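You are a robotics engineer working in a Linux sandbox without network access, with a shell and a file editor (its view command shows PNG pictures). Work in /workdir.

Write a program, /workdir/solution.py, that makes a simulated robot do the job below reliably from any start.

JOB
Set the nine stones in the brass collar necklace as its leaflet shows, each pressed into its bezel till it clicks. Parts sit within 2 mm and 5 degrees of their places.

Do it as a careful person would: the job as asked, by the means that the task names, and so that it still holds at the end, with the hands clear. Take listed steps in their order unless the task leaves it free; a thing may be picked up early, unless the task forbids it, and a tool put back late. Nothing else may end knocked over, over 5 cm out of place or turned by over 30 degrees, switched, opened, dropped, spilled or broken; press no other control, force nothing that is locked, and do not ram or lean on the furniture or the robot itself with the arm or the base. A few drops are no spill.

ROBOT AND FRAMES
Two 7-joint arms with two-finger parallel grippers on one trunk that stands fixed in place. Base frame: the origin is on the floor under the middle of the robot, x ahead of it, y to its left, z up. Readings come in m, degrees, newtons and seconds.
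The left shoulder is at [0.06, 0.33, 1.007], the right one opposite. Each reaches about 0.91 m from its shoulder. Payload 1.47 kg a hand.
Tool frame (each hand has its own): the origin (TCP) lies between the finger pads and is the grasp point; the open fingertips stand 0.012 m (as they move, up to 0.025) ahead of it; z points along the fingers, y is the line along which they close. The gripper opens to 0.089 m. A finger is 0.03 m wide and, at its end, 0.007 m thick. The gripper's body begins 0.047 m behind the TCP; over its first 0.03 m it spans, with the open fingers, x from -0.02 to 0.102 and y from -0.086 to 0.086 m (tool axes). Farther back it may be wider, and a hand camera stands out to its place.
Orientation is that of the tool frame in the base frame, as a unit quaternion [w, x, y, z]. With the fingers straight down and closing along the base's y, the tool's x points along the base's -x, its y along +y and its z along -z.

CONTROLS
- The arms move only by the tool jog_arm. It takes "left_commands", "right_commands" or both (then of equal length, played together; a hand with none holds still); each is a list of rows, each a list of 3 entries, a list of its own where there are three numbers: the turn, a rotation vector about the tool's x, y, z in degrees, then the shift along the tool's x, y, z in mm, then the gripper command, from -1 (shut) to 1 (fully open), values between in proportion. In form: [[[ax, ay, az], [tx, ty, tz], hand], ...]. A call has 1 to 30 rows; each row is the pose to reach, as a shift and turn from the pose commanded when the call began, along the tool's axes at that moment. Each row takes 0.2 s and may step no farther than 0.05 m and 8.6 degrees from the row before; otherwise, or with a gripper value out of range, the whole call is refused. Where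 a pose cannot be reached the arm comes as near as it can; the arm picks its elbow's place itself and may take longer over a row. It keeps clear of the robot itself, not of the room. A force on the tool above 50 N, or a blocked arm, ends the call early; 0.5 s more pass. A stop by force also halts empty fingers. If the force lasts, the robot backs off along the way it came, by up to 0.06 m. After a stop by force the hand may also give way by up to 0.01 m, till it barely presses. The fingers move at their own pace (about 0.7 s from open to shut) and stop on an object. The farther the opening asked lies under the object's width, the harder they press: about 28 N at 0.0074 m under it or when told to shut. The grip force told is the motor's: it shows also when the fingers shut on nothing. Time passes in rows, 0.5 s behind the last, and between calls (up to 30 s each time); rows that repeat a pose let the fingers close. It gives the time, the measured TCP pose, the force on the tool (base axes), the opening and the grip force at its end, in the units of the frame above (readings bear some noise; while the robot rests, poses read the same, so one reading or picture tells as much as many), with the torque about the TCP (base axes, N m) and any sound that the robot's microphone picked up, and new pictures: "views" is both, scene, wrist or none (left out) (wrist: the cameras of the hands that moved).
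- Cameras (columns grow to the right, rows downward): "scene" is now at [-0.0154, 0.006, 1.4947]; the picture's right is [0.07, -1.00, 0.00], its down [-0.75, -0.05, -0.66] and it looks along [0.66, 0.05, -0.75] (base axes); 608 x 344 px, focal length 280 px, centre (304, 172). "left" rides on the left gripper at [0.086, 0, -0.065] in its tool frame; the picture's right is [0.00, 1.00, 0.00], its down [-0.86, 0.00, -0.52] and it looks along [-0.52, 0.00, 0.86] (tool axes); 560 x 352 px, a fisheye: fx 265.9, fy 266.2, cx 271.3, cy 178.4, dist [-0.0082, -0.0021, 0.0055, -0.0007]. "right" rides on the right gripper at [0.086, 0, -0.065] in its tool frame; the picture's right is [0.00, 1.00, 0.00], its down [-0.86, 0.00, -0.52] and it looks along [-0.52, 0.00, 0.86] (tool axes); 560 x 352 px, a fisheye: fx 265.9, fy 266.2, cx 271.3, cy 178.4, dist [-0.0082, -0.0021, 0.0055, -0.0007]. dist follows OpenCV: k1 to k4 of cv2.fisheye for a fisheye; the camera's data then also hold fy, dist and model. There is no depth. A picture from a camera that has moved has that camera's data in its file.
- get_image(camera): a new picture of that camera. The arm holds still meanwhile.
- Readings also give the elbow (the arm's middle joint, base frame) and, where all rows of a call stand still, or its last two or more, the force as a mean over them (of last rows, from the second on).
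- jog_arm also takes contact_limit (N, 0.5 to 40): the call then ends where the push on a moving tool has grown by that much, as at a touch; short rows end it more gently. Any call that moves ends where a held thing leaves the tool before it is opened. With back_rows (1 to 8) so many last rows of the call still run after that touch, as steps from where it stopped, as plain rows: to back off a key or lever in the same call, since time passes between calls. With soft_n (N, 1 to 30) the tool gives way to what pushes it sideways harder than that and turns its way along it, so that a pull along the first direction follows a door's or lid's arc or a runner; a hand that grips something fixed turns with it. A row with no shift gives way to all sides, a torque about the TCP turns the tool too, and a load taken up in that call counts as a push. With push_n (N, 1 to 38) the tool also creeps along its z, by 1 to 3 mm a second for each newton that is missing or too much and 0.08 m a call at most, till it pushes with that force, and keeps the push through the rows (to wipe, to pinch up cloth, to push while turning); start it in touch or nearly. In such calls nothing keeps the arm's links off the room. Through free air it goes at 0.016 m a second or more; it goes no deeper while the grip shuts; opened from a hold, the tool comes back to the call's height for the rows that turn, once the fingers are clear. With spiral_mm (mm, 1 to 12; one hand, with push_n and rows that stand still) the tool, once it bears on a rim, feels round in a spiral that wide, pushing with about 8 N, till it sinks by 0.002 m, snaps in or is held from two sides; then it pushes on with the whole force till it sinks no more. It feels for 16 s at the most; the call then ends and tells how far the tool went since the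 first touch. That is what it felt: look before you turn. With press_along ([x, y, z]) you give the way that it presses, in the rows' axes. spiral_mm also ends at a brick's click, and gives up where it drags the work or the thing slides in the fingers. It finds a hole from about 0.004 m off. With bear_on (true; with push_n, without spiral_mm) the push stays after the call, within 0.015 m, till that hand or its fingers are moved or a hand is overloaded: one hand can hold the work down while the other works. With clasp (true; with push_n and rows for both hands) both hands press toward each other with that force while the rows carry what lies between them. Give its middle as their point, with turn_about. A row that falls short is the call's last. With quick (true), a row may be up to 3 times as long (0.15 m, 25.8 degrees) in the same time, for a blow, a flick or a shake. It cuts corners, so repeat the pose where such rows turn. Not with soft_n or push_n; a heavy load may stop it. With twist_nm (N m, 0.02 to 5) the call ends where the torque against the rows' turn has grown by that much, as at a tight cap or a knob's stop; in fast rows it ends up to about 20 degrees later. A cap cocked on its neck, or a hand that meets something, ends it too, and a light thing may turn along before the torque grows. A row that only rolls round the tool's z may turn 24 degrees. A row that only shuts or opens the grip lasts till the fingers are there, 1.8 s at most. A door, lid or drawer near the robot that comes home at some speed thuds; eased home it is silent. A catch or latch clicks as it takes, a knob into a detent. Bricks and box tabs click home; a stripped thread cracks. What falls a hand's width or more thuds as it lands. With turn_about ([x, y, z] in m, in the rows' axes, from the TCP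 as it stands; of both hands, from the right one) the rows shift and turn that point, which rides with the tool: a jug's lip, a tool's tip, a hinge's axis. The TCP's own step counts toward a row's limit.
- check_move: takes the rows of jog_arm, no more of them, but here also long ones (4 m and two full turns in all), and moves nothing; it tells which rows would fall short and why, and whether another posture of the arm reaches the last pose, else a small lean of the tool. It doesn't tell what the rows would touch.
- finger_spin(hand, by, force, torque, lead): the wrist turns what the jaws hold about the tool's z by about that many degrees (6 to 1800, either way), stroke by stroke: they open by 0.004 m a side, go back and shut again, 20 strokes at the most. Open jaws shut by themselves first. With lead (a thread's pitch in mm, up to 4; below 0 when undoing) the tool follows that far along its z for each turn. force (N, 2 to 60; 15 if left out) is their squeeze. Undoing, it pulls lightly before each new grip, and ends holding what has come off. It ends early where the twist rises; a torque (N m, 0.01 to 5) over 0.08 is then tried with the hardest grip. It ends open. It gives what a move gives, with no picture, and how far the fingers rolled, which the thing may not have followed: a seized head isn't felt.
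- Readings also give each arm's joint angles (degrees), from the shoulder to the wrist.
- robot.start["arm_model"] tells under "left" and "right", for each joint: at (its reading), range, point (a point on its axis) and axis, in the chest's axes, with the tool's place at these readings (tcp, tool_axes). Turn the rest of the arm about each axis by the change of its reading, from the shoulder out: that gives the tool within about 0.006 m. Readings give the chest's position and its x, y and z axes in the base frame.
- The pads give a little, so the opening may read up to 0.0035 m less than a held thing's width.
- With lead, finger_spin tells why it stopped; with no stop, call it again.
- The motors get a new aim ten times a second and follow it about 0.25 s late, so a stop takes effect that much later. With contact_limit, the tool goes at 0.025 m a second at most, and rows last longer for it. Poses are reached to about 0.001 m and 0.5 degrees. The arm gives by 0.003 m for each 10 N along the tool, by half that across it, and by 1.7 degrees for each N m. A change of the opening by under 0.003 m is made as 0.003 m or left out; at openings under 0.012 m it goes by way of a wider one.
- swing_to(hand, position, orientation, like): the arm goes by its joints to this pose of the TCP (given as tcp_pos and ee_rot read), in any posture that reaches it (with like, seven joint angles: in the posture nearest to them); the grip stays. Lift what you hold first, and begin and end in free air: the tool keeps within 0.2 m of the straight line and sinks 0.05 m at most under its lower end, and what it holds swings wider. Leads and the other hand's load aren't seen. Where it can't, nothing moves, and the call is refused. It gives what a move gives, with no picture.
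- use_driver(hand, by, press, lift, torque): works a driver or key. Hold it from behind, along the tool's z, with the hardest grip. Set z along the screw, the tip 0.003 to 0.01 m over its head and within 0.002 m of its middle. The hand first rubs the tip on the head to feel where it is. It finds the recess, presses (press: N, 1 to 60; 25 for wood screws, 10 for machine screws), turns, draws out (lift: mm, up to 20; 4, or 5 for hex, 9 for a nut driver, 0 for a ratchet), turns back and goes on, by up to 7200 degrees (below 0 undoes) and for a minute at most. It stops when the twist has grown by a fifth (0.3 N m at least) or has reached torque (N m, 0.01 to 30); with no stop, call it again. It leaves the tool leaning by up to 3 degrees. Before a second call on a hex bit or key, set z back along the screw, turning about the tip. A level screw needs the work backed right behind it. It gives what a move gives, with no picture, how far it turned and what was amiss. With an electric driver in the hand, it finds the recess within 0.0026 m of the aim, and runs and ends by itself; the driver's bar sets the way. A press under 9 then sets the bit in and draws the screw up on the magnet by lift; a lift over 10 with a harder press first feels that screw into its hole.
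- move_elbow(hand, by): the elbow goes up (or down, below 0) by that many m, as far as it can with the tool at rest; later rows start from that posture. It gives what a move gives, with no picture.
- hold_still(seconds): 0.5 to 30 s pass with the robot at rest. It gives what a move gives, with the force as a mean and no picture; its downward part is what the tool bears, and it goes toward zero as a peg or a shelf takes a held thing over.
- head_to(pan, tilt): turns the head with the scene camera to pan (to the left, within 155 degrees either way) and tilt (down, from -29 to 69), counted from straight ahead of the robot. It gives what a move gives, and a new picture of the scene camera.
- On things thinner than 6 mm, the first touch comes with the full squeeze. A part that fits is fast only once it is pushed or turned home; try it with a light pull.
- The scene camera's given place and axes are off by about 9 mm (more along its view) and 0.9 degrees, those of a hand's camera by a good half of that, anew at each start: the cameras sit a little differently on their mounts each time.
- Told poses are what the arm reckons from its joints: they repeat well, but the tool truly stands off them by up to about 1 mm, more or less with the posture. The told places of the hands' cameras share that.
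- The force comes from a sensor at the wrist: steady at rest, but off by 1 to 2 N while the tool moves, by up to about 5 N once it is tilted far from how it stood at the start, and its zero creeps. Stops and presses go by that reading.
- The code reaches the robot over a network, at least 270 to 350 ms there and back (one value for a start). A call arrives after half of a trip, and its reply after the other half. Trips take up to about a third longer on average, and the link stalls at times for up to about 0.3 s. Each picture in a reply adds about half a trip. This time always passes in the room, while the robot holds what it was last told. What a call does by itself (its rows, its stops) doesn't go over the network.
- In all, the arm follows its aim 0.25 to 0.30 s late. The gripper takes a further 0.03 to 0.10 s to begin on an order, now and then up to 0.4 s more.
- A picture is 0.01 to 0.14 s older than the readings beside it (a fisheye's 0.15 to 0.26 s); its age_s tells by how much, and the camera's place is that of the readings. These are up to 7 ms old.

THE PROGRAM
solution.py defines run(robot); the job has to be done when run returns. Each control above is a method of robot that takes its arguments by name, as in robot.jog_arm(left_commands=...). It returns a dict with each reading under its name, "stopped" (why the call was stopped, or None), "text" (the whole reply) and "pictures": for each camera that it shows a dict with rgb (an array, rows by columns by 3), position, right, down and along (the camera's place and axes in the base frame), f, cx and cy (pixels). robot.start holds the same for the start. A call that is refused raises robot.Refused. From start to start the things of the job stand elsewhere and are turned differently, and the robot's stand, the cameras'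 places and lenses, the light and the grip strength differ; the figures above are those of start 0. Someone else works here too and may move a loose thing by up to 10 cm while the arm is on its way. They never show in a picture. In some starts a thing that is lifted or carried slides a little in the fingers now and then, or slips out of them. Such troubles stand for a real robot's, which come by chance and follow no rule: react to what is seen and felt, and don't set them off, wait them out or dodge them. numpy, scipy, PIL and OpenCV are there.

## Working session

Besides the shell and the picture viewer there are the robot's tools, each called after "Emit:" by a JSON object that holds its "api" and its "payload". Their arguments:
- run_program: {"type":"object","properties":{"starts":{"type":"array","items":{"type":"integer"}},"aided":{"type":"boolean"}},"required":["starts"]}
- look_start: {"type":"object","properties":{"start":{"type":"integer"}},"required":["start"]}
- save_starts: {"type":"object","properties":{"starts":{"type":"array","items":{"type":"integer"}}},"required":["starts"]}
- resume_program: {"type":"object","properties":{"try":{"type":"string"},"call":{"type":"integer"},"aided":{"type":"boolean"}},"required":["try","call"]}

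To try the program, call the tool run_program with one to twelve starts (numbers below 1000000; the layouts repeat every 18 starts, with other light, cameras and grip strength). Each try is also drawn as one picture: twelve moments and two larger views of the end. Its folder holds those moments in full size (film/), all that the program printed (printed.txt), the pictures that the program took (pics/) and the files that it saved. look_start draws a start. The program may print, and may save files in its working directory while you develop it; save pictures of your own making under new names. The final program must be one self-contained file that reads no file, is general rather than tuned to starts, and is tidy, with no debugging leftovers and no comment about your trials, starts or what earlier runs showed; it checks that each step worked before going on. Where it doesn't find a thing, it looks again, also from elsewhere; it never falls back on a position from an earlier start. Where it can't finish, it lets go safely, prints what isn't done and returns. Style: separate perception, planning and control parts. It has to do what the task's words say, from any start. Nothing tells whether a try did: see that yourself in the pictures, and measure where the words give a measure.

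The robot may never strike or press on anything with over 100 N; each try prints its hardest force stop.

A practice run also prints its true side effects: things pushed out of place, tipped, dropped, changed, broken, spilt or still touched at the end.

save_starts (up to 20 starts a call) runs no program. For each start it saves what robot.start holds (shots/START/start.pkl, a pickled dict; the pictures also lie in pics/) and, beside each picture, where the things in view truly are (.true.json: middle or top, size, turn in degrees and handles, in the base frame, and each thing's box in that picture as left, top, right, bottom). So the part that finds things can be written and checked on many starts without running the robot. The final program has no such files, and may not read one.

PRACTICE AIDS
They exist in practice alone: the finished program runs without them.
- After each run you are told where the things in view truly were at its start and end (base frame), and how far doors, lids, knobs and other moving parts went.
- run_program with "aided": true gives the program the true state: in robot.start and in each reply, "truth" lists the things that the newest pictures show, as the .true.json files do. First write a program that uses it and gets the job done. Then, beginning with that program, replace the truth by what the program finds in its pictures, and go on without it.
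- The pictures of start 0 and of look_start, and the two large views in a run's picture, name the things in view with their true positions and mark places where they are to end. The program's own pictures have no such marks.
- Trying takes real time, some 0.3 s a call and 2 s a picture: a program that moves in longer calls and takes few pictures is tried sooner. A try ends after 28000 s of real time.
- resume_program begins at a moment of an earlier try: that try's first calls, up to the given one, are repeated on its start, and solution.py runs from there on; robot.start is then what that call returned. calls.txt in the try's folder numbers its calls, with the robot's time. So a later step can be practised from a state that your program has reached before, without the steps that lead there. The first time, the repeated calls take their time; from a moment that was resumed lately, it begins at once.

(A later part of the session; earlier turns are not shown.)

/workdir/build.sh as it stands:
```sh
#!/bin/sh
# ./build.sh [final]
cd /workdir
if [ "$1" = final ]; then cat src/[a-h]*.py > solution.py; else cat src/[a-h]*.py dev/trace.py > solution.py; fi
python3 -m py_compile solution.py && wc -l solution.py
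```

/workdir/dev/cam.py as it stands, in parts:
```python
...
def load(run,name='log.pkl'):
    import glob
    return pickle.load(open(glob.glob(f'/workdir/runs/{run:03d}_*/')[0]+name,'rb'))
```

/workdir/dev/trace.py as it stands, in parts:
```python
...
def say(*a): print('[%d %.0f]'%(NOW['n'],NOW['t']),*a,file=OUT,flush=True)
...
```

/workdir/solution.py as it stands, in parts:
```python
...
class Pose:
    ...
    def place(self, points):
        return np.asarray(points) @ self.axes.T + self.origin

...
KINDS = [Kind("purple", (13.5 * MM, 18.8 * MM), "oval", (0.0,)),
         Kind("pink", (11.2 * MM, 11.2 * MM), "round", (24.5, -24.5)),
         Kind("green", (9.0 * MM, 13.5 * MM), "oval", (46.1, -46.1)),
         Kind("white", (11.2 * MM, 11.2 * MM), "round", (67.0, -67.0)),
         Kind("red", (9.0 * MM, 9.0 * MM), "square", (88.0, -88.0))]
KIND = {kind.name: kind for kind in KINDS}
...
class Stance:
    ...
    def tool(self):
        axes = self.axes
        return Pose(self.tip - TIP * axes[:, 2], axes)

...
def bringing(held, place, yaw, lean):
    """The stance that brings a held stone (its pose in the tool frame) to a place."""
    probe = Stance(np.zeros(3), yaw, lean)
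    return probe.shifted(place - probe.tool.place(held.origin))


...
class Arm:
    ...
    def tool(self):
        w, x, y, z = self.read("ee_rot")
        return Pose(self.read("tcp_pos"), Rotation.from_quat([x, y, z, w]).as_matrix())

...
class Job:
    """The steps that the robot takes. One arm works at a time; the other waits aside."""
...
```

Emit:
{"api": "run_program", "payload": {"starts": [101,102,103,104,105,106,107,108,109,110,111,112], "aided": false}}

```text
start 101: the program ran to its end; ended at 1026 s after 546 calls; force stops 0; side effects: none; picture: runs/020_start101/film.png
truly, at the start (base frame, m): brass collar on its setting block middle [0.488, -0.03, 0.758], turned -94.0 degrees; square red stone middle [0.525, 0.175, 0.753], turned -121.0 degrees; round white stone middle [0.389, -0.239, 0.753], turned -48.0 degrees; oval green stone middle [0.44, -0.305, 0.753], turned -104.0 degrees; round pink stone middle [0.347, 0.291, 0.75], turned -97.0 degrees; large purple stone middle [0.377, 0.155, 0.753], turned 60.0 degrees; round pink stone middle [0.435, -0.224, 0.75], turned -94.0 degrees; oval green stone middle [0.363, 0.25, 0.753], turned 49.0 degrees; round white stone middle [0.48, 0.219, 0.753], turned -169.0 degrees; square red stone middle [0.497, -0.298, 0.751], turned 153.0 degrees; grey stone board middle [0.428, 0.223, 0.743], turned -86.0 degrees; blue stone board middle [0.386, -0.299, 0.743], turned -89.0 degrees; necklace leaflet middle [0.729, -0.088, 0.873], turned -81.0 degrees; crank handle middle [0.565, 0.479, 0.759], turned -90.0 degrees; spindle cap middle [0.635, 0.45, 0.747], turned 90.0 degrees
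truly, at the end (base frame, m): brass collar on its setting block middle [0.487, -0.029, 0.758], turned -94.0 degrees; square red stone middle [0.53, 0.066, 0.779], turned -4.0 degrees; round white stone middle [0.483, -0.119, 0.779], turned 15.0 degrees; oval green stone middle [0.455, -0.098, 0.779], turned 88.0 degrees; round pink stone middle [0.441, 0.014, 0.779], turned -130.0 degrees; large purple stone middle [0.43, -0.026, 0.779], turned 85.0 degrees; round pink stone middle [0.436, -0.067, 0.779], turned -177.0 degrees; oval green stone middle [0.464, 0.043, 0.779], turned -90.0 degrees; round white stone middle [0.495, 0.061, 0.779], turned -175.0 degrees; square red stone middle [0.518, -0.129, 0.779], turned -4.0 degrees; blue stone board middle [0.386, -0.299, 0.743], turned -89.0 degrees; crank handle middle [0.565, 0.479, 0.759], turned -90.0 degrees; empty yellow core middle [0.635, 0.51, 0.771], turned -90.0 degrees; grey stone board middle [0.428, 0.223, 0.743], turned -86.0 degrees; spindle cap middle [0.635, 0.45, 0.747], turned 90.0 degrees; thread guide middle [0.7, 0.51, 0.776], turned -90.0 degrees
Trying again: the purple stone has slid in the fingers.
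Trying again: the purple stone has slid in the fingers.
Trying again: no pink stone lies where one was seen.
All nine stones are set.

start 102: the program ran to its end; ended at 798 s after 409 calls; force stops 0; side effects: none; picture: runs/020_start102/film.png
truly, at the start (base frame, m): brass collar on its setting block middle [0.536, 0.07, 0.758], turned -167.0 degrees; square red stone middle [0.447, 0.345, 0.753], turned 31.0 degrees; round white stone middle [0.555, -0.136, 0.753], turned -161.0 degrees; oval green stone middle [0.508, -0.215, 0.751], turned 1.0 degrees; round pink stone middle [0.473, 0.388, 0.753], turned -120.0 degrees; large purple stone middle [0.597, 0.249, 0.753], turned -56.0 degrees; round pink stone middle [0.627, -0.161, 0.753], turned -134.0 degrees; oval green stone middle [0.609, 0.301, 0.753], turned 62.0 degrees; round white stone middle [0.631, 0.342, 0.753], turned -23.0 degrees; square red stone middle [0.649, -0.118, 0.753], turned 69.0 degrees; blue stone board middle [0.572, -0.136, 0.743], turned -85.0 degrees; grey stone board middle [0.529, 0.331, 0.743], turned -101.0 degrees
truly, at the end (base frame, m): brass collar on its setting block middle [0.537, 0.069, 0.758], turned -167.0 degrees; square red stone middle [0.64, 0.055, 0.779], turned 103.0 degrees; round white stone middle [0.449, 0.048, 0.779], turned -8.0 degrees; oval green stone middle [0.462, 0.081, 0.779], turned 12.0 degrees; round pink stone middle [0.566, 0.126, 0.779], turned -131.0 degrees; large purple stone middle [0.524, 0.126, 0.779], turned -168.0 degrees; round pink stone middle [0.486, 0.109, 0.779], turned -46.0 degrees; oval green stone middle [0.599, 0.112, 0.779], turned -166.0 degrees; round white stone middle [0.625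, 0.087, 0.779], turned 48.0 degrees; square red stone middle [0.449, 0.012, 0.779], turned -77.0 degrees; grey stone board middle [0.529, 0.331, 0.743], turned -101.0 degrees; crank handle middle [0.665, 0.579, 0.759], turned -90.0 degrees
All nine stones are set.

start 103: the program ran to its end; ended at 875 s after 436 calls; force stops 0; side effects: none; picture: runs/020_start103/film.png
truly, at the start (base frame, m): brass collar on its setting block middle [0.569, -0.086, 0.758], turned -98.0 degrees; square red stone middle [0.481, 0.176, 0.753], turned -30.0 degrees; round white stone middle [0.468, -0.303, 0.753], turned 32.0 degrees; oval green stone middle [0.596, -0.324, 0.753], turned -32.0 degrees; round pink stone middle [0.444, 0.231, 0.751], turned 35.0 degrees; large purple stone middle [0.549, 0.101, 0.753], turned -33.0 degrees; round pink stone middle [0.576, -0.266, 0.753], turned -105.0 degrees; oval green stone middle [0.556, 0.178, 0.753], turned 154.0 degrees; round white stone middle [0.602, 0.226, 0.752], turned 95.0 degrees; square red stone middle [0.665, -0.355, 0.75], turned 78.0 degrees; grey stone board middle [0.54, 0.157, 0.743], turned -91.0 degrees; blue stone board middle [0.55, -0.32, 0.743], turned -90.0 degrees; necklace leaflet middle [0.799, -0.031, 0.873], turned -86.0 degrees; crank handle middle [0.665, 0.429, 0.759], turned -90.0 degrees
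truly, at the end (base frame, m): brass collar on its setting block middle [0.569, -0.086, 0.758], turned -98.0 degrees; square red stone middle [0.619, 0.006, 0.779], turned 82.0 degrees; round white stone middle [0.559, -0.176, 0.779], turned 141.0 degrees; oval green stone middle [0.532, -0.153, 0.779], turned -98.0 degrees; round pink stone middle [0.526, -0.04, 0.779], turned -20.0 degrees; large purple stone middle [0.512, -0.079, 0.779], turned -98.0 degrees; round pink stone middle [0.515, -0.12, 0.779], turned -75.0 degrees; oval green stone middle [0.551, -0.013, 0.779], turned 83.0 degrees; round white stone middle [0.583, 0.003, 0.779], turned 145.0 degrees; square red stone middle [0.593, -0.188, 0.779], turned -98.0 degrees; blue stone board middle [0.55, -0.32, 0.743], turned -90.0 degrees; crank handle middle [0.665, 0.429, 0.759], turned -90.0 degrees; empty yellow core middle [0.735, 0.46, 0.771], turned -90.0 degrees; grey stone board middle [0.54, 0.157, 0.743], turned -91.0 degrees
All nine stones are set.

start 104: the program ran to its end; ended at 1008 s after 495 calls; force stops 0; side effects: none; picture: runs/020_start104/film.png
truly, at the start (base frame, m): brass collar on its setting block middle [0.585, 0.123, 0.758], turned 160.0 degrees; square red stone middle [0.732, 0.328, 0.747], turned -4.0 degrees; round white stone middle [0.709, -0.086, 0.751], turned 70.0 degrees; oval green stone middle [0.525, -0.131, 0.747], turned -17.0 degrees; round pink stone middle [0.526, 0.408, 0.753], turned -28.0 degrees; large purple stone middle [0.521, 0.322, 0.753], turned -65.0 degrees; round pink stone middle [0.531, -0.194, 0.747], turned 111.0 degrees; oval green stone middle [0.622, 0.408, 0.753], turned 140.0 degrees; round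 white stone middle [0.639, 0.312, 0.753], turned -76.0 degrees; square red stone middle [0.667, -0.123, 0.753], turned 83.0 degrees; blue stone board middle [0.66, -0.151, 0.743], turned -97.0 degrees; grey stone board middle [0.6, 0.376, 0.743], turned -93.0 degrees
truly, at the end (base frame, m): brass collar on its setting block middle [0.585, 0.122, 0.758], turned 160.0 degrees; square red stone middle [0.481, 0.121, 0.779], turned -20.0 degrees; round white stone middle [0.5, 0.152, 0.779], turned -123.0 degrees; oval green stone middle [0.529, 0.173, 0.779], turned 160.0 degrees; round pink stone middle [0.564, 0.182, 0.779], turned 34.0 degrees; large purple stone middle [0.605, 0.177, 0.779], turned -20.0 degrees; round pink stone middle [0.64, 0.155, 0.779], turned -142.0 degrees; oval green stone middle [0.661, 0.125, 0.779], turned -21.0 degrees; round white stone middle [0.67, 0.09, 0.779], turned -36.0 degrees; square red stone middle [0.665, 0.054, 0.779], turned -20.0 degrees; grey stone board middle [0.6, 0.376, 0.743], turned -93.0 degrees
All nine stones are set.

start 105: the program ran to its end; ended at 828 s after 411 calls; force stops 0; side effects: none; picture: runs/020_start105/film.png
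truly, at the start (base frame, m): brass collar on its setting block middle [0.58, -0.081, 0.758], turned 96.0 degrees; square red stone middle [0.551, 0.107, 0.753], turned -7.0 degrees; round white stone middle [0.513, -0.345, 0.753], turned -110.0 degrees; oval green stone middle [0.562, -0.262, 0.753], turned 75.0 degrees; round pink stone middle [0.451, 0.167, 0.751], turned -69.0 degrees; large purple stone middle [0.532, 0.196, 0.753], turned 29.0 degrees; round pink stone middle [0.628, -0.37, 0.753], turned -26.0 degrees; oval green stone middle [0.653, 0.222, 0.751], turned -28.0 degrees; round white stone middle [0.486, 0.209, 0.753], turned 85.0 degrees; square red stone middle [0.648, -0.312, 0.753], turned -23.0 degrees; grey stone board middle [0.563, 0.16, 0.743], turned -98.0 degrees; blue stone board middle [0.546, -0.313, 0.743], turned -87.0 degrees
truly, at the end (base frame, m): brass collar on its setting block middle [0.58, -0.081, 0.758], turned 96.0 degrees; square red stone middle [0.534, 0.013, 0.779], turned 96.0 degrees; round white stone middle [0.587, -0.17, 0.779], turned -60.0 degrees; oval green stone middle [0.615, -0.148, 0.779], turned 96.0 degrees; round pink stone middle [0.625, -0.035, 0.779], turned -64.0 degrees; large purple stone middle [0.638, -0.075, 0.779], turned -85.0 degrees; round pink stone middle [0.633, -0.116, 0.779], turned 149.0 degrees; oval green stone middle [0.601, -0.008, 0.779], turned -84.0 degrees; round white stone middle [0.569, 0.009, 0.779], turned 79.0 degrees; square red stone middle [0.553, -0.182, 0.779], turned 96.0 degrees; blue stone board middle [0.546, -0.313, 0.743], turned -87.0 degrees; crank handle middle [0.665, 0.429, 0.759], turned -90.0 degrees; empty yellow core middle [0.735, 0.46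, 0.771], turned -90.0 degrees; grey stone board middle [0.562, 0.16, 0.743], turned -97.0 degrees
All nine stones are set.

start 106: the program ran to its end; ended at 1084 s after 568 calls; force stops 0; side effects: none; picture: runs/020_start106/film.png
truly, at the start (base frame, m): brass collar on its setting block middle [0.519, -0.076, 0.758], turned -96.0 degrees; square red stone middle [0.546, 0.243, 0.751], turned -110.0 degrees; round white stone middle [0.584, -0.304, 0.753], turned -108.0 degrees; oval green stone middle [0.608, -0.365, 0.747], turned -21.0 degrees; round pink stone middle [0.529, 0.133, 0.753], turned 15.0 degrees; large purple stone middle [0.483, 0.129, 0.753], turned -10.0 degrees; round pink stone middle [0.469, -0.307, 0.753], turned 129.0 degrees; oval green stone middle [0.612, 0.24, 0.751], turned 95.0 degrees; round white stone middle [0.395, 0.122, 0.751], turned -17.0 degrees; square red stone middle [0.44, -0.341, 0.753], turned -80.0 degrees; blue stone board middle [0.481, -0.339, 0.743], turned -107.0 degrees; grey stone board middle [0.504, 0.17, 0.743], turned -87.0 degrees
truly, at the end (base frame, m): brass collar on its setting block middle [0.519, -0.077, 0.758], turned -96.0 degrees; square red stone middle [0.567, 0.017, 0.779], turned -96.0 degrees; round white stone middle [0.511, -0.167, 0.779], turned -67.0 degrees; oval green stone middle [0.484, -0.144, 0.779], turned 85.0 degrees; round pink stone middle [0.475, -0.031, 0.779], turned 30.0 degrees; large purple stone middle [0.462, -0.07, 0.779], turned 84.0 degrees; round pink stone middle [0.466, -0.112, 0.779], turned 86.0 degrees; oval green stone middle [0.499, -0.004, 0.779], turned 84.0 degrees; round white stone middle [0.531, 0.013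, 0.779], turned -77.0 degrees; square red stone middle [0.545, -0.178, 0.779], turned -7.0 degrees; blue stone board middle [0.481, -0.339, 0.743], turned -107.0 degrees; crank handle middle [0.615, 0.429, 0.759], turned -90.0 degrees; empty yellow core middle [0.685, 0.46, 0.771], turned -90.0 degrees; spindle cap middle [0.685, 0.4, 0.747], turned 90.0 degrees; grey stone board middle [0.504, 0.17, 0.743], turned -87.0 degrees; winder base middle [0.665, 0.675, 0.773], turned -90.0 degrees
Trying again: the purple stone has slid in the fingers.
Trying again: stopped in row 12 (right hand): the held thing left the tool; the commanded pose is now the measured one.
Trying again: stopped in row 7 (left hand): the held thing left the tool; the commanded pose is now the measured one.
All nine stones are set.

start 107: the program ran to its end; ended at 938 s after 449 calls; force stops 0; side effects: none; picture: runs/020_start107/film.png
truly, at the start (base frame, m): brass collar on its setting block middle [0.63, -0.074, 0.758], turned 1.0 degrees; square red stone middle [0.764, 0.153, 0.747], turned -122.0 degrees; round white stone middle [0.73, -0.319, 0.753], turned 171.0 degrees; oval green stone middle [0.565, -0.344, 0.753], turned -17.0 degrees; round pink stone middle [0.562, 0.259, 0.753], turned -31.0 degrees; large purple stone middle [0.688, 0.26, 0.753], turned -91.0 degrees; round pink stone middle [0.613, -0.28, 0.753], turned -169.0 degrees; oval green stone middle [0.656, 0.156, 0.751], turned -119.0 degrees; round white stone middle [0.604, 0.154, 0.751], turned -60.0 degrees; square red stone middle [0.618, -0.236, 0.753], turned -74.0 degrees; grey stone board middle [0.655, 0.228, 0.743], turned -87.0 degrees; blue stone board middle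 [0.632, -0.28, 0.743], turned -76.0 degrees
truly, at the end (base frame, m): brass collar on its setting block middle [0.63, -0.074, 0.758], turned 1.0 degrees; square red stone middle [0.728, -0.037, 0.779], turned -90.0 degrees; oval green stone middle [0.56, -0.103, 0.779], turned 179.0 degrees; round pink stone middle [0.671, -0.123, 0.779], turned 42.0 degrees; large purple stone middle [0.631, -0.132, 0.779], turned 0.0 degrees; round pink stone middle [0.59, -0.124, 0.779], turned -88.0 degrees; oval green stone middle [0.701, -0.102, 0.779], turned 178.0 degrees; round white stone middle [0.721, -0.072, 0.779], turned 10.0 degrees; blue stone board middle [0.632, -0.28, 0.743], turned -76.0 degrees
Trying again: no green stone lies where one was seen.
All nine stones are set.

start 108: the program ran to its end; ended at 1017 s after 526 calls; force stops 0; side effects: none; picture: runs/020_start108/film.png
truly, at the start (base frame, m): brass collar on its setting block middle [0.645, 0.011, 0.758], turned 2.0 degrees; square red stone middle [0.599, 0.209, 0.752], turned -17.0 degrees; round white stone middle [0.605, -0.291, 0.753], turned 168.0 degrees; oval green stone middle [0.621, -0.245, 0.753], turned 3.0 degrees; round pink stone middle [0.684, 0.338, 0.753], turned 43.0 degrees; large purple stone middle [0.537, 0.346, 0.751], turned -102.0 degrees; round pink stone middle [0.617, -0.174, 0.752], turned -165.0 degrees; oval green stone middle [0.751, 0.26, 0.753], turned 51.0 degrees; round white stone middle [0.7, 0.296, 0.753], turned -67.0 degrees; square red stone middle [0.758, -0.195, 0.751], turned 117.0 degrees; grey stone board middle [0.649, 0.283, 0.743], turned -85.0 degrees; blue stone board middle [0.655, -0.251, 0.743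], turned -100.0 degrees
truly, at the end (base frame, m): brass collar on its setting block middle [0.646, 0.011, 0.758], turned 2.0 degrees; square red stone middle [0.742, 0.051, 0.779], turned -178.0 degrees; round pink stone middle [0.688, -0.037, 0.779], turned 105.0 degrees; large purple stone middle [0.648, -0.047, 0.779], turned 179.0 degrees; round pink stone middle [0.607, -0.04, 0.779], turned -115.0 degrees; oval green stone middle [0.717, -0.015, 0.779], turned 0.0 degrees; round white stone middle [0.736, 0.016, 0.779], turned 45.0 degrees; grey stone board middle [0.649, 0.283, 0.743], turned -85.0 degrees; blue stone board middle [0.655, -0.251, 0.743], turned -100.0 degrees
Trying again: no pink stone lies where one was seen.
Trying again: the green stone has slid in the fingers.
Trying again: no white stone lies where one was seen.
Trying again: stopped in row 7 (right hand): the held thing left the tool; the commanded pose is now the measured one.
All nine stones are set.

start 109: the program ran to its end; ended at 760 s after 383 calls; force stops 0; side effects: none; picture: runs/020_start109/film.png
truly, at the start (base frame, m): brass collar on its setting block middle [0.569, -0.043, 0.758], turned -86.0 degrees; square red stone middle [0.509, 0.188, 0.753], turned 99.0 degrees; round white stone middle [0.56, -0.227, 0.753], turned -96.0 degrees; oval green stone middle [0.479, -0.236, 0.753], turned -8.0 degrees; round pink stone middle [0.625, 0.184, 0.751], turned 78.0 degrees; large purple stone middle [0.559, 0.25, 0.753], turned -25.0 degrees; round pink stone middle [0.482, -0.288, 0.753], turned 17.0 degrees; oval green stone middle [0.473, 0.166, 0.753], turned 140.0 degrees; round white stone middle [0.477, 0.254, 0.753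], turned -23.0 degrees; square red stone middle [0.597, -0.235, 0.753], turned -169.0 degrees; blue stone board middle [0.575, -0.272, 0.743], turned -92.0 degrees; grey stone board middle [0.528, 0.239, 0.743], turned -79.0 degrees
truly, at the end (base frame, m): brass collar on its setting block middle [0.569, -0.043, 0.758], turned -86.0 degrees; square red stone middle [0.599, 0.058, 0.779], turned 94.0 degrees; round white stone middle [0.577, -0.132, 0.779], turned -114.0 degrees; oval green stone middle [0.546, -0.115, 0.779], turned 92.0 degrees; round pink stone middle [0.517, -0.005, 0.779], turned -18.0 degrees; large purple stone middle [0.511, -0.047, 0.779], turned -87.0 degrees; round pink stone middle [0.523, -0.086, 0.779], turned 27.0 degrees; oval green stone middle [0.536, 0.026, 0.779], turned -87.0 degrees; round white stone middle [0.565, 0.048, 0.779], turned -94.0 degrees; square red stone middle [0.612, -0.138, 0.779], turned -86.0 degrees; grey stone board middle [0.528, 0.239, 0.743], turned -79.0 degrees; blue stone board middle [0.575, -0.272, 0.743], turned -92.0 degrees; crank handle middle [0.665, 0.479, 0.759], turned -90.0 degrees; empty yellow core middle [0.735, 0.51, 0.771], turned -90.0 degrees; spindle cap middle [0.735, 0.45, 0.747], turned 90.0 degrees
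Trying again: no pink stone lies where one was seen.
All nine stones are set.

start 110: the program ran to its end; ended at 863 s after 454 calls; force stops 0; side effects: none; picture: runs/020_start110/film.png
truly, at the start (base frame, m): brass collar on its setting block middle [0.589, 0.019, 0.758], turned -92.0 degrees; square red stone middle [0.517, 0.202, 0.75], turned -44.0 degrees; round white stone middle [0.71, -0.294, 0.747], turned -26.0 degrees; oval green stone middle [0.648, -0.233, 0.753], turned 40.0 degrees; round pink stone middle [0.495, 0.305, 0.753], turned -99.0 degrees; large purple stone middle [0.669, 0.311, 0.751], turned 177.0 degrees; round pink stone middle [0.506, -0.218, 0.753], turned 134.0 degrees; oval green stone middle [0.598, 0.281, 0.753], turned 20.0 degrees; round white stone middle [0.489, 0.244, 0.753], turned 80.0 degrees; square red stone middle [0.642, -0.168, 0.753], turned -143.0 degrees; blue stone board middle [0.574, -0.221, 0.743], turned -95.0 degrees; grey stone board middle [0.555, 0.292, 0.743], turned -73.0 degrees
truly, at the end (base frame, m): brass collar on its setting block middle [0.589, 0.019, 0.758], turned -92.0 degrees; square red stone middle [0.628, 0.116, 0.779], turned -2.0 degrees; round white stone middle [0.588, -0.072, 0.779], turned 19.0 degrees; oval green stone middle [0.559, -0.051, 0.779], turned 88.0 degrees; round pink stone middle [0.541, 0.061, 0.779], turned -145.0 degrees; large purple stone middle [0.531, 0.02, 0.779], turned 89.0 degrees; round pink stone middle [0.539, -0.021, 0.779], turned 105.0 degrees; oval green stone middle [0.563, 0.09, 0.779], turned 88.0 degrees; square red stone middle [0.623, -0.08, 0.779], turned -91.0 degrees; grey stone board middle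 [0.555, 0.292, 0.743], turned -73.0 degrees; blue stone board middle [0.574, -0.221, 0.743], turned -95.0 degrees; crank handle middle [0.715, 0.529, 0.759], turned -90.0 degrees
Trying again: no white stone lies where one was seen.
All nine stones are set.

start 111: the program ran to its end; ended at 1031 s after 519 calls; force stops 0; side effects: none; picture: runs/020_start111/film.png
truly, at the start (base frame, m): brass collar on its setting block middle [0.472, 0.094, 0.758], turned 25.0 degrees; square red stone middle [0.443, 0.36, 0.753], turned 67.0 degrees; round white stone middle [0.401, -0.115, 0.753], turned -147.0 degrees; oval green stone middle [0.474, -0.098, 0.753], turned -161.0 degrees; round pink stone middle [0.432, 0.29, 0.753], turned -90.0 degrees; large purple stone middle [0.474, 0.275, 0.753], turned 1.0 degrees; round pink stone middle [0.589, -0.179, 0.753], turned 112.0 degrees; oval green stone middle [0.545, 0.264, 0.753], turned -48.0 degrees; round white stone middle [0.612, 0.364, 0.751], turned -122.0 degrees; square red stone middle [0.498, -0.186, 0.753], turned 27.0 degrees; blue stone board middle [0.503, -0.156, 0.743], turned -87.0 degrees; grey stone board middle [0.5, 0.32, 0.743], turned -90.0 degrees; necklace leaflet middle [0.775, -0.003, 0.873], turned -90.0 degrees
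truly, at the end (base frame, m): brass collar on its setting block middle [0.472, 0.095, 0.758], turned 25.0 degrees; square red stone middle [0.545, 0.169, 0.779], turned 25.0 degrees; round white stone middle [0.389, 0.058, 0.779], turned -126.0 degrees; oval green stone middle [0.42, 0.039, 0.779], turned 24.0 degrees; round pink stone middle [0.529, 0.067, 0.779], turned 115.0 degrees; large purple stone middle [0.496, 0.042, 0.779], turned -154.0 degrees; round pink stone middle [0.456, 0.033, 0.779], turned -164.0 degrees; oval green stone middle [0.548, 0.099, 0.779], turned 25.0 degrees; round white stone middle [0.553, 0.135, 0.779], turned 131.0 degrees; square red stone middle [0.368, 0.086, 0.779], turned 25.0 degrees; grey stone board middle [0.5, 0.32, 0.743], turned -90.0 degrees; crank handle middle [0.615, 0.579, 0.759], turned -90.0 degrees; spindle cap middle [0.685, 0.55, 0.747], turned 90.0 degrees; empty yellow core middle [0.685, 0.61, 0.771], turned -90.0 degrees; blue stone board middle [0.503, -0.156, 0.743], turned -87.0 degrees
Trying again: the purple stone has slid in the fingers.
Trying again: the pink stone has moved.
Trying again: stopped in row 4 (left hand): the held thing left the tool; the commanded pose is now the measured one.
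All nine stones are set.

start 112: the program ran to its end; ended at 901 s after 447 calls; force stops 0; side effects: none; picture: runs/020_start112/film.png
truly, at the start (base frame, m): brass collar on its setting block middle [0.467, -0.075, 0.758], turned -148.0 degrees; square red stone middle [0.544, 0.238, 0.75], turned 168.0 degrees; round white stone middle [0.416, -0.278, 0.753], turned -49.0 degrees; oval green stone middle [0.523, -0.354, 0.753], turned -39.0 degrees; round pink stone middle [0.392, 0.121, 0.751], turned 141.0 degrees; large purple stone middle [0.476, 0.237, 0.751], turned -44.0 degrees; round pink stone middle [0.471, -0.31, 0.753], turned -149.0 degrees; oval green stone middle [0.403, 0.189, 0.753], turned 86.0 degrees; round white stone middle [0.472, 0.168, 0.753], turned 39.0 degrees; square red stone middle [0.392, -0.311, 0.753], turned -8.0 degrees; grey stone board middle [0.502, 0.164, 0.743], turned -89.0 degrees; necklace leaflet middle [0.75, 0.012, 0.873], turned -91.0 degrees; blue stone board middle [0.484, -0.343, 0.743], turned -107.0 degrees; crank handle middle [0.615, 0.429, 0.759], turned -90.0 degrees; spindle cap middle [0.685, 0.4, 0.747], turned 90.0 degrees
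truly, at the end (base frame, m): brass collar on its setting block middle [0.467, -0.075, 0.758], turned -148.0 degrees; square red stone middle [0.57, -0.054, 0.779], turned 122.0 degrees; round white stone middle [0.392, -0.124, 0.779], turned -67.0 degrees; oval green stone middle [0.393, -0.089, 0.779], turned 32.0 degrees; round pink stone middle [0.476, -0.012, 0.779], turned 52.0 degrees; large purple stone middle [0.436, -0.026, 0.779], turned -148.0 degrees; round pink stone middle [0.407, -0.055, 0.779], turned -48.0 degrees; round white stone middle [0.545, -0.029, 0.779], turned 148.0 degrees; square red stone middle [0.404, -0.158, 0.779], turned 122.0 degrees; blue stone board middle [0.484, -0.343, 0.743], turned -107.0 degrees; crank handle middle [0.615, 0.429, 0.759], turned -90.0 degrees; empty yellow core middle [0.685, 0.46, 0.771], turned -90.0 degrees; grey stone board middle [0.502, 0.163, 0.743], turned -89.0 degrees; winder base middle [0.665, 0.675, 0.773], turned -90.0 degrees
All nine stones are set.
```

View /workdir/runs/020_start108/film.png

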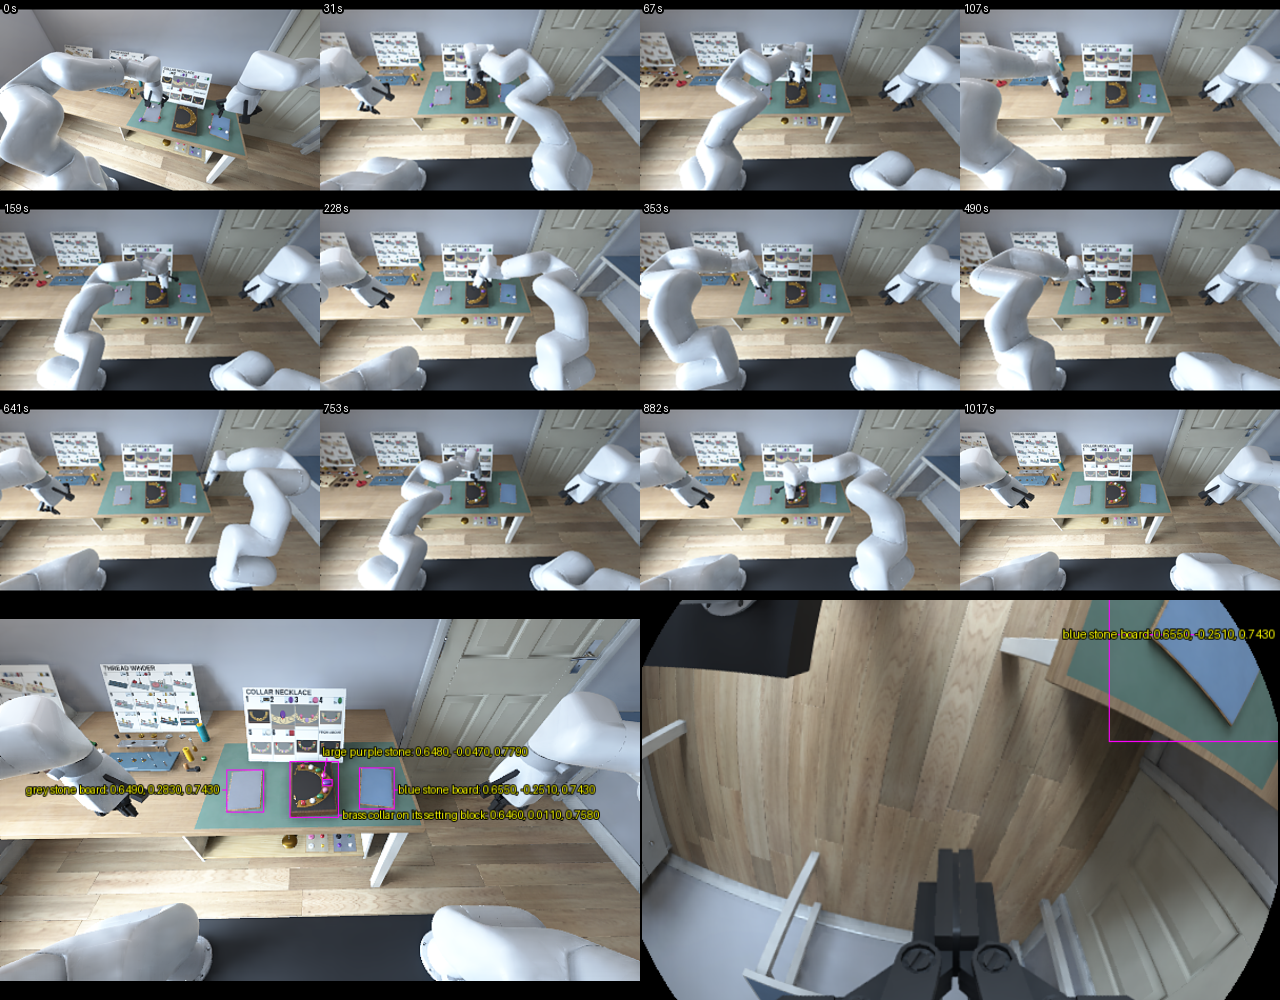

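```bash
cd /workdir && ls runs/020_start108 runs/020_start108/film; ls runs/020_start108/pics | tail -8; tail -5 runs/020_start108/calls.txt | cut -c1-300
```

```text
runs/020_start108:
calls.txt
film
film.png
pics
printed.txt
solution.py

runs/020_start108/film:
00_0s.png
01_31s.png
02_67s.png
03_107s.png
04_159s.png
05_228s.png
06_353s.png
07_490s.png
08_641s.png
09_753s.png
10_882s.png
11_1017s.png
553_left.json
553_left.png
557_left.json
557_left.png
563_left.json
563_left.png
571_left.json
571_left.png
522 1008.0 s jog_arm
523 1009.9 s jog_arm
524 1011.1 s jog_arm
525 1012.5 s jog_arm
526 1017.2 s jog_arm
```

```bash
cd /workdir && python3 - <<'EOF'
import glob,cv2,numpy as np,re
rows=[]
for s in (107,108,110,112):
    ps=sorted([p for p in glob.glob(f'runs/020_start{s}/pics/*.png') if 'scene' not in p],key=lambda p:int(re.findall(r'(\d+)_[a-z]+\.png',p)[0]))
    print(s,len(ps),ps[-2:])
    end=cv2.imread(sorted(glob.glob(f'runs/020_start{s}/film/*.png'))[-1]); print(end.shape)
    a=cv2.imread(ps[-1]); h,w=end.shape[:2]
    c=cv2.resize(end[int(h*.28):int(h*.68),int(w*.3):int(w*.7)],(560,352),interpolation=cv2.INTER_CUBIC)
    rows.append(np.hstack([a,c]))
cv2.imwrite('/tmp/end.png',np.vstack(rows))
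EOF
```

```text
107 91 ['runs/020_start107/pics/476_left.png', 'runs/020_start107/pics/493_left.png']
(400, 640, 3)
108 121 ['runs/020_start108/pics/563_left.png', 'runs/020_start108/pics/571_left.png']
(400, 640, 3)
110 99 ['runs/020_start110/pics/489_left.png', 'runs/020_start110/pics/497_left.png']
(400, 640, 3)
112 89 ['runs/020_start112/pics/478_right.png', 'runs/020_start112/pics/491_right.png']
(400, 640, 3)
```

View /tmp/end.png

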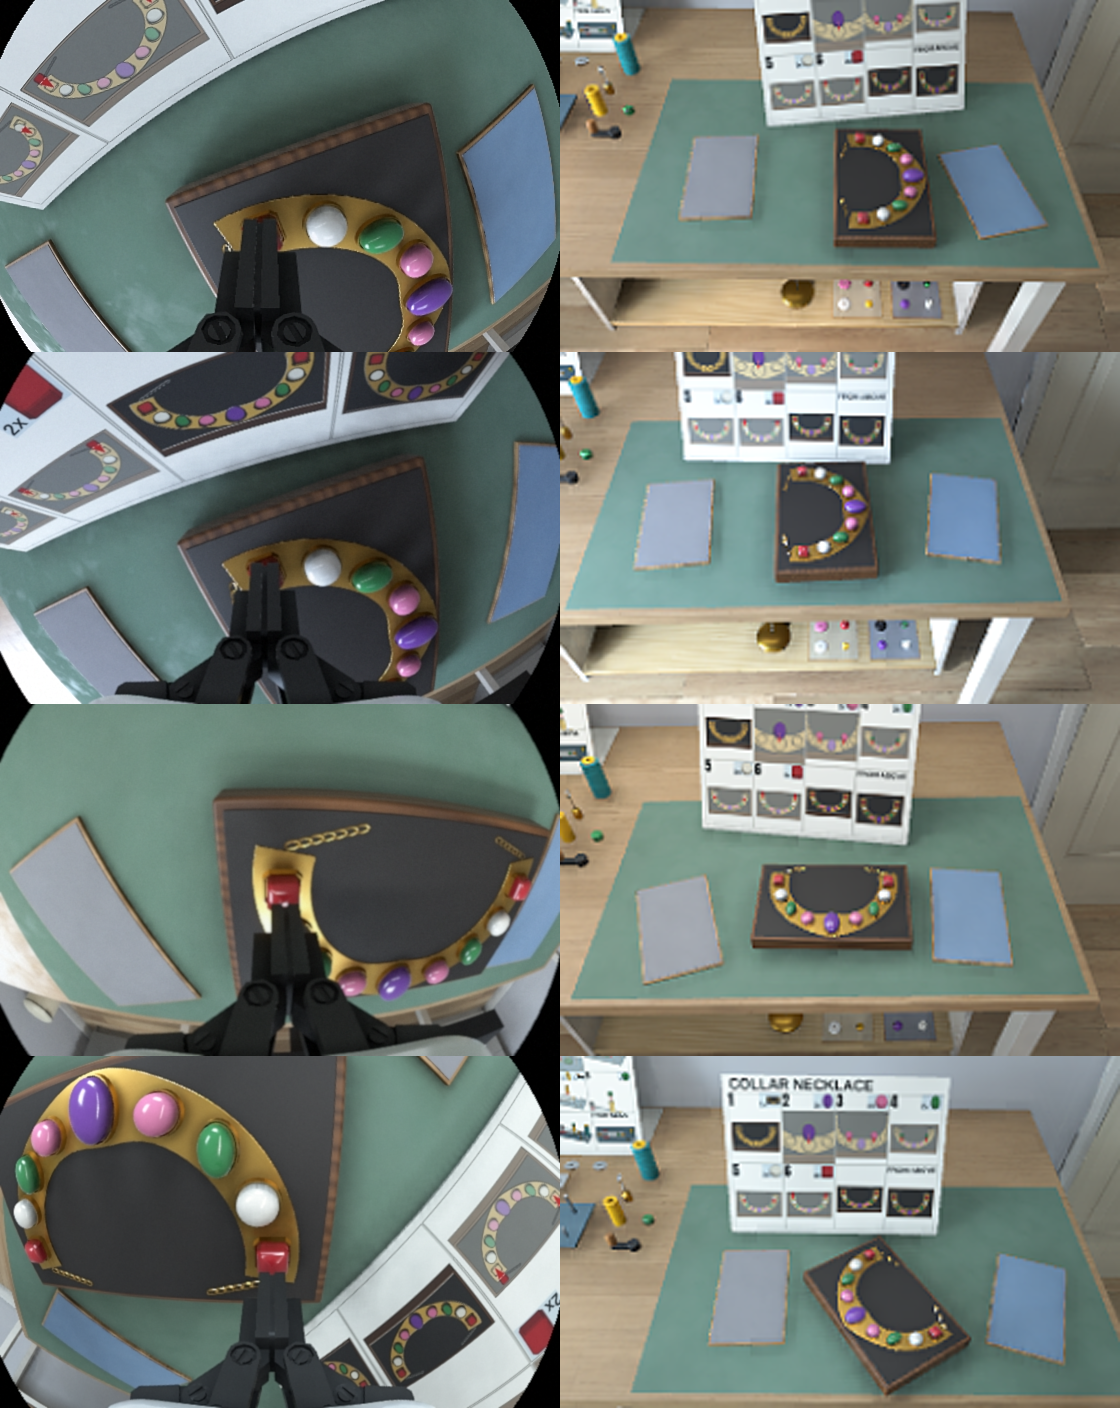

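```bash
cd /workdir && cat dev/sol.py; cat > dev/y1.py <<'EOF'
import pickle,glob,numpy as np,collections
E=collections.defaultdict(list)
for p in sorted(glob.glob('/workdir/runs/01[3-9]_start*/log.pkl')):
    L=pickle.load(open(p,'rb')); last={}
    for e in L:
        T=e['truth']; b=[t for t in T if 'setting block' in t['name']]
        if not b: continue
        b=b[0]
        for t in T:
            if t['name'].endswith('stone') and 'round' not in t['name'] and abs(t['centre'][2]-0.779)<0.0006:
                per=90 if 'red' in t['name'] else 180
                d=np.array(t['centre'][:2])-b['centre'][:2]; a=np.radians(b['yaw'])
                side=int(np.sign(round((d@[np.cos(a),np.sin(a)])*100)))
                last[(t['name'],side)]=(t['yaw']-b['yaw']+per/2)%per-per/2
    for (n,s),v in last.items(): E[n].append(v)
    big={k:v for k,v in last.items() if abs(v)>=3}
    if big: print(p,big)
for n,v in E.items(): v=np.array(v); print(n,len(v),'rms %.2f'%np.sqrt((v**2).mean()),np.bincount(np.abs(v).round().astype(int)))
print(L[-1]['truth'][1])
EOF
timeout 500 python3 dev/y1.py
```

```text
import glob
exec(''.join(open(f).read() for f in sorted(glob.glob('/workdir/src/[a-f]*.py'))), globals())
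from cam import mosaic, crop, load
import pickle
np.set_printoptions(precision=2,suppress=True,linewidth=170)
/workdir/runs/013_start0/log.pkl {('square red stone', 0): -38.0}
/workdir/runs/013_start14/log.pkl {('oval green stone', 0): -5.0, ('oval green stone', 1): -4.0}
/workdir/runs/013_start16/log.pkl {('oval green stone', 0): -83.0}
/workdir/runs/013_start2/log.pkl {('oval green stone', 1): 3.0}
/workdir/runs/015_start0/log.pkl {('large purple stone', 0): -3.0}
/workdir/runs/015_start2/log.pkl {('oval green stone', 1): 4.0}
/workdir/runs/015_start5/log.pkl {('large purple stone', 0): 3.0}
/workdir/runs/015_start6/log.pkl {('oval green stone', 1): -4.0}
/workdir/runs/015_start8/log.pkl {('oval green stone', 1): -3.0}
/workdir/runs/015_start9/log.pkl {('oval green stone', -1): 3.0}
/workdir/runs/017_start14/log.pkl {('oval green stone', 0): -13.0}
/workdir/runs/017_start16/log.pkl {('oval green stone', 0): -70.0}
/workdir/runs/017_start17/log.pkl {('oval green stone', 0): -74.0}
/workdir/runs/017_start3/log.pkl {('large purple stone', 0): 3.0}
/workdir/runs/019_start0/log.pkl {('square red stone', 0): -16.0, ('square red stone', 1): -17.0}
/workdir/runs/019_start13/log.pkl {('square red stone', 0): -34.0}
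/workdir/runs/019_start14/log.pkl {('oval green stone', 0): 34.0, ('square red stone', 0): 5.0}
/workdir/runs/019_start16/log.pkl {('square red stone', 0): 35.0}
/workdir/runs/019_start2/log.pkl {('square red stone', 0): -14.0}
/workdir/runs/019_start6/log.pkl {('oval green stone', 0): 89.0, ('square red stone', 0): -6.0, ('square red stone', 1): -34.0}
/workdir/runs/019_start7/log.pkl {('square red stone', 0): 31.0}
/workdir/runs/019_start9/log.pkl {('square red stone', 0): -15.0}
large purple stone 36 rms 1.21 [16 14  3  3]
oval green stone 78 rms 18.51 [17 31 17  3  3  1  0  0  0  0  0  0  0  1  0  0  0  0  0  0  0  0  0  0
  0  0  0  0  0  0  0  0  0  0  1  0  0  0  0  0  0  0  0  0  0  0  0  0
  0  0  0  0  0  0  0  0  0  0  0  0  0  0  0  0  0  0  0  0  0  0  1  0
  0  0  1  0  0  0  0  0  0  0  0  1  0  0  0  0  0  1]
square red stone 48 rms 12.05 [32  5  0  0  0  1  1  0  0  0  0  0  0  0  1  1  1  1  0  0  0  0  0  0
  0  0  0  0  0  0  0  1  0  0  2  1  0  0  1]
{'name': 'square red stone', 'centre': [0.609, 0.225, 0.78], 'size': [0.018, 0.018, 0.015], 'yaw': 2.0, 'tilt': 0, 'foot_top_z': [0.773, 0.787]}
```

```bash
cd /workdir && cp solution.py solution_020.py && cat > dev/twist_hook.py <<'EOF'

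_lu=Job.line_up; OFF=[]
def line_up(s):
    st,a=_lu(s); k=s.load.kind
    if k.cut=='oval' and s.failures==0:
        d=OFF[len(s.table.done)%len(OFF)]
        c=st.tool.place(s.load.held.origin)
        st=bringing(s.load.held,c,st.yaw+d,st.lean); say('TWISTED',k.name,d)
    return st,a
Job.line_up=line_up
KINDS[:]=[KIND['purple'],KIND['green']]
_run2=run
def run(robot):
    k=int([x for x in robot.start['truth'] if 'setting block' in x['name']][0]['centre'][0]*1000)%3
    OFF.extend([[5,6,-7],[-6,8,-5],[7,-9,6]][k]); _run2(robot)
EOF
./build.sh && cat dev/twist_hook.py >> solution.py && python3 -m py_compile solution.py && echo ok
```

```text
2107 solution.py
ok
```

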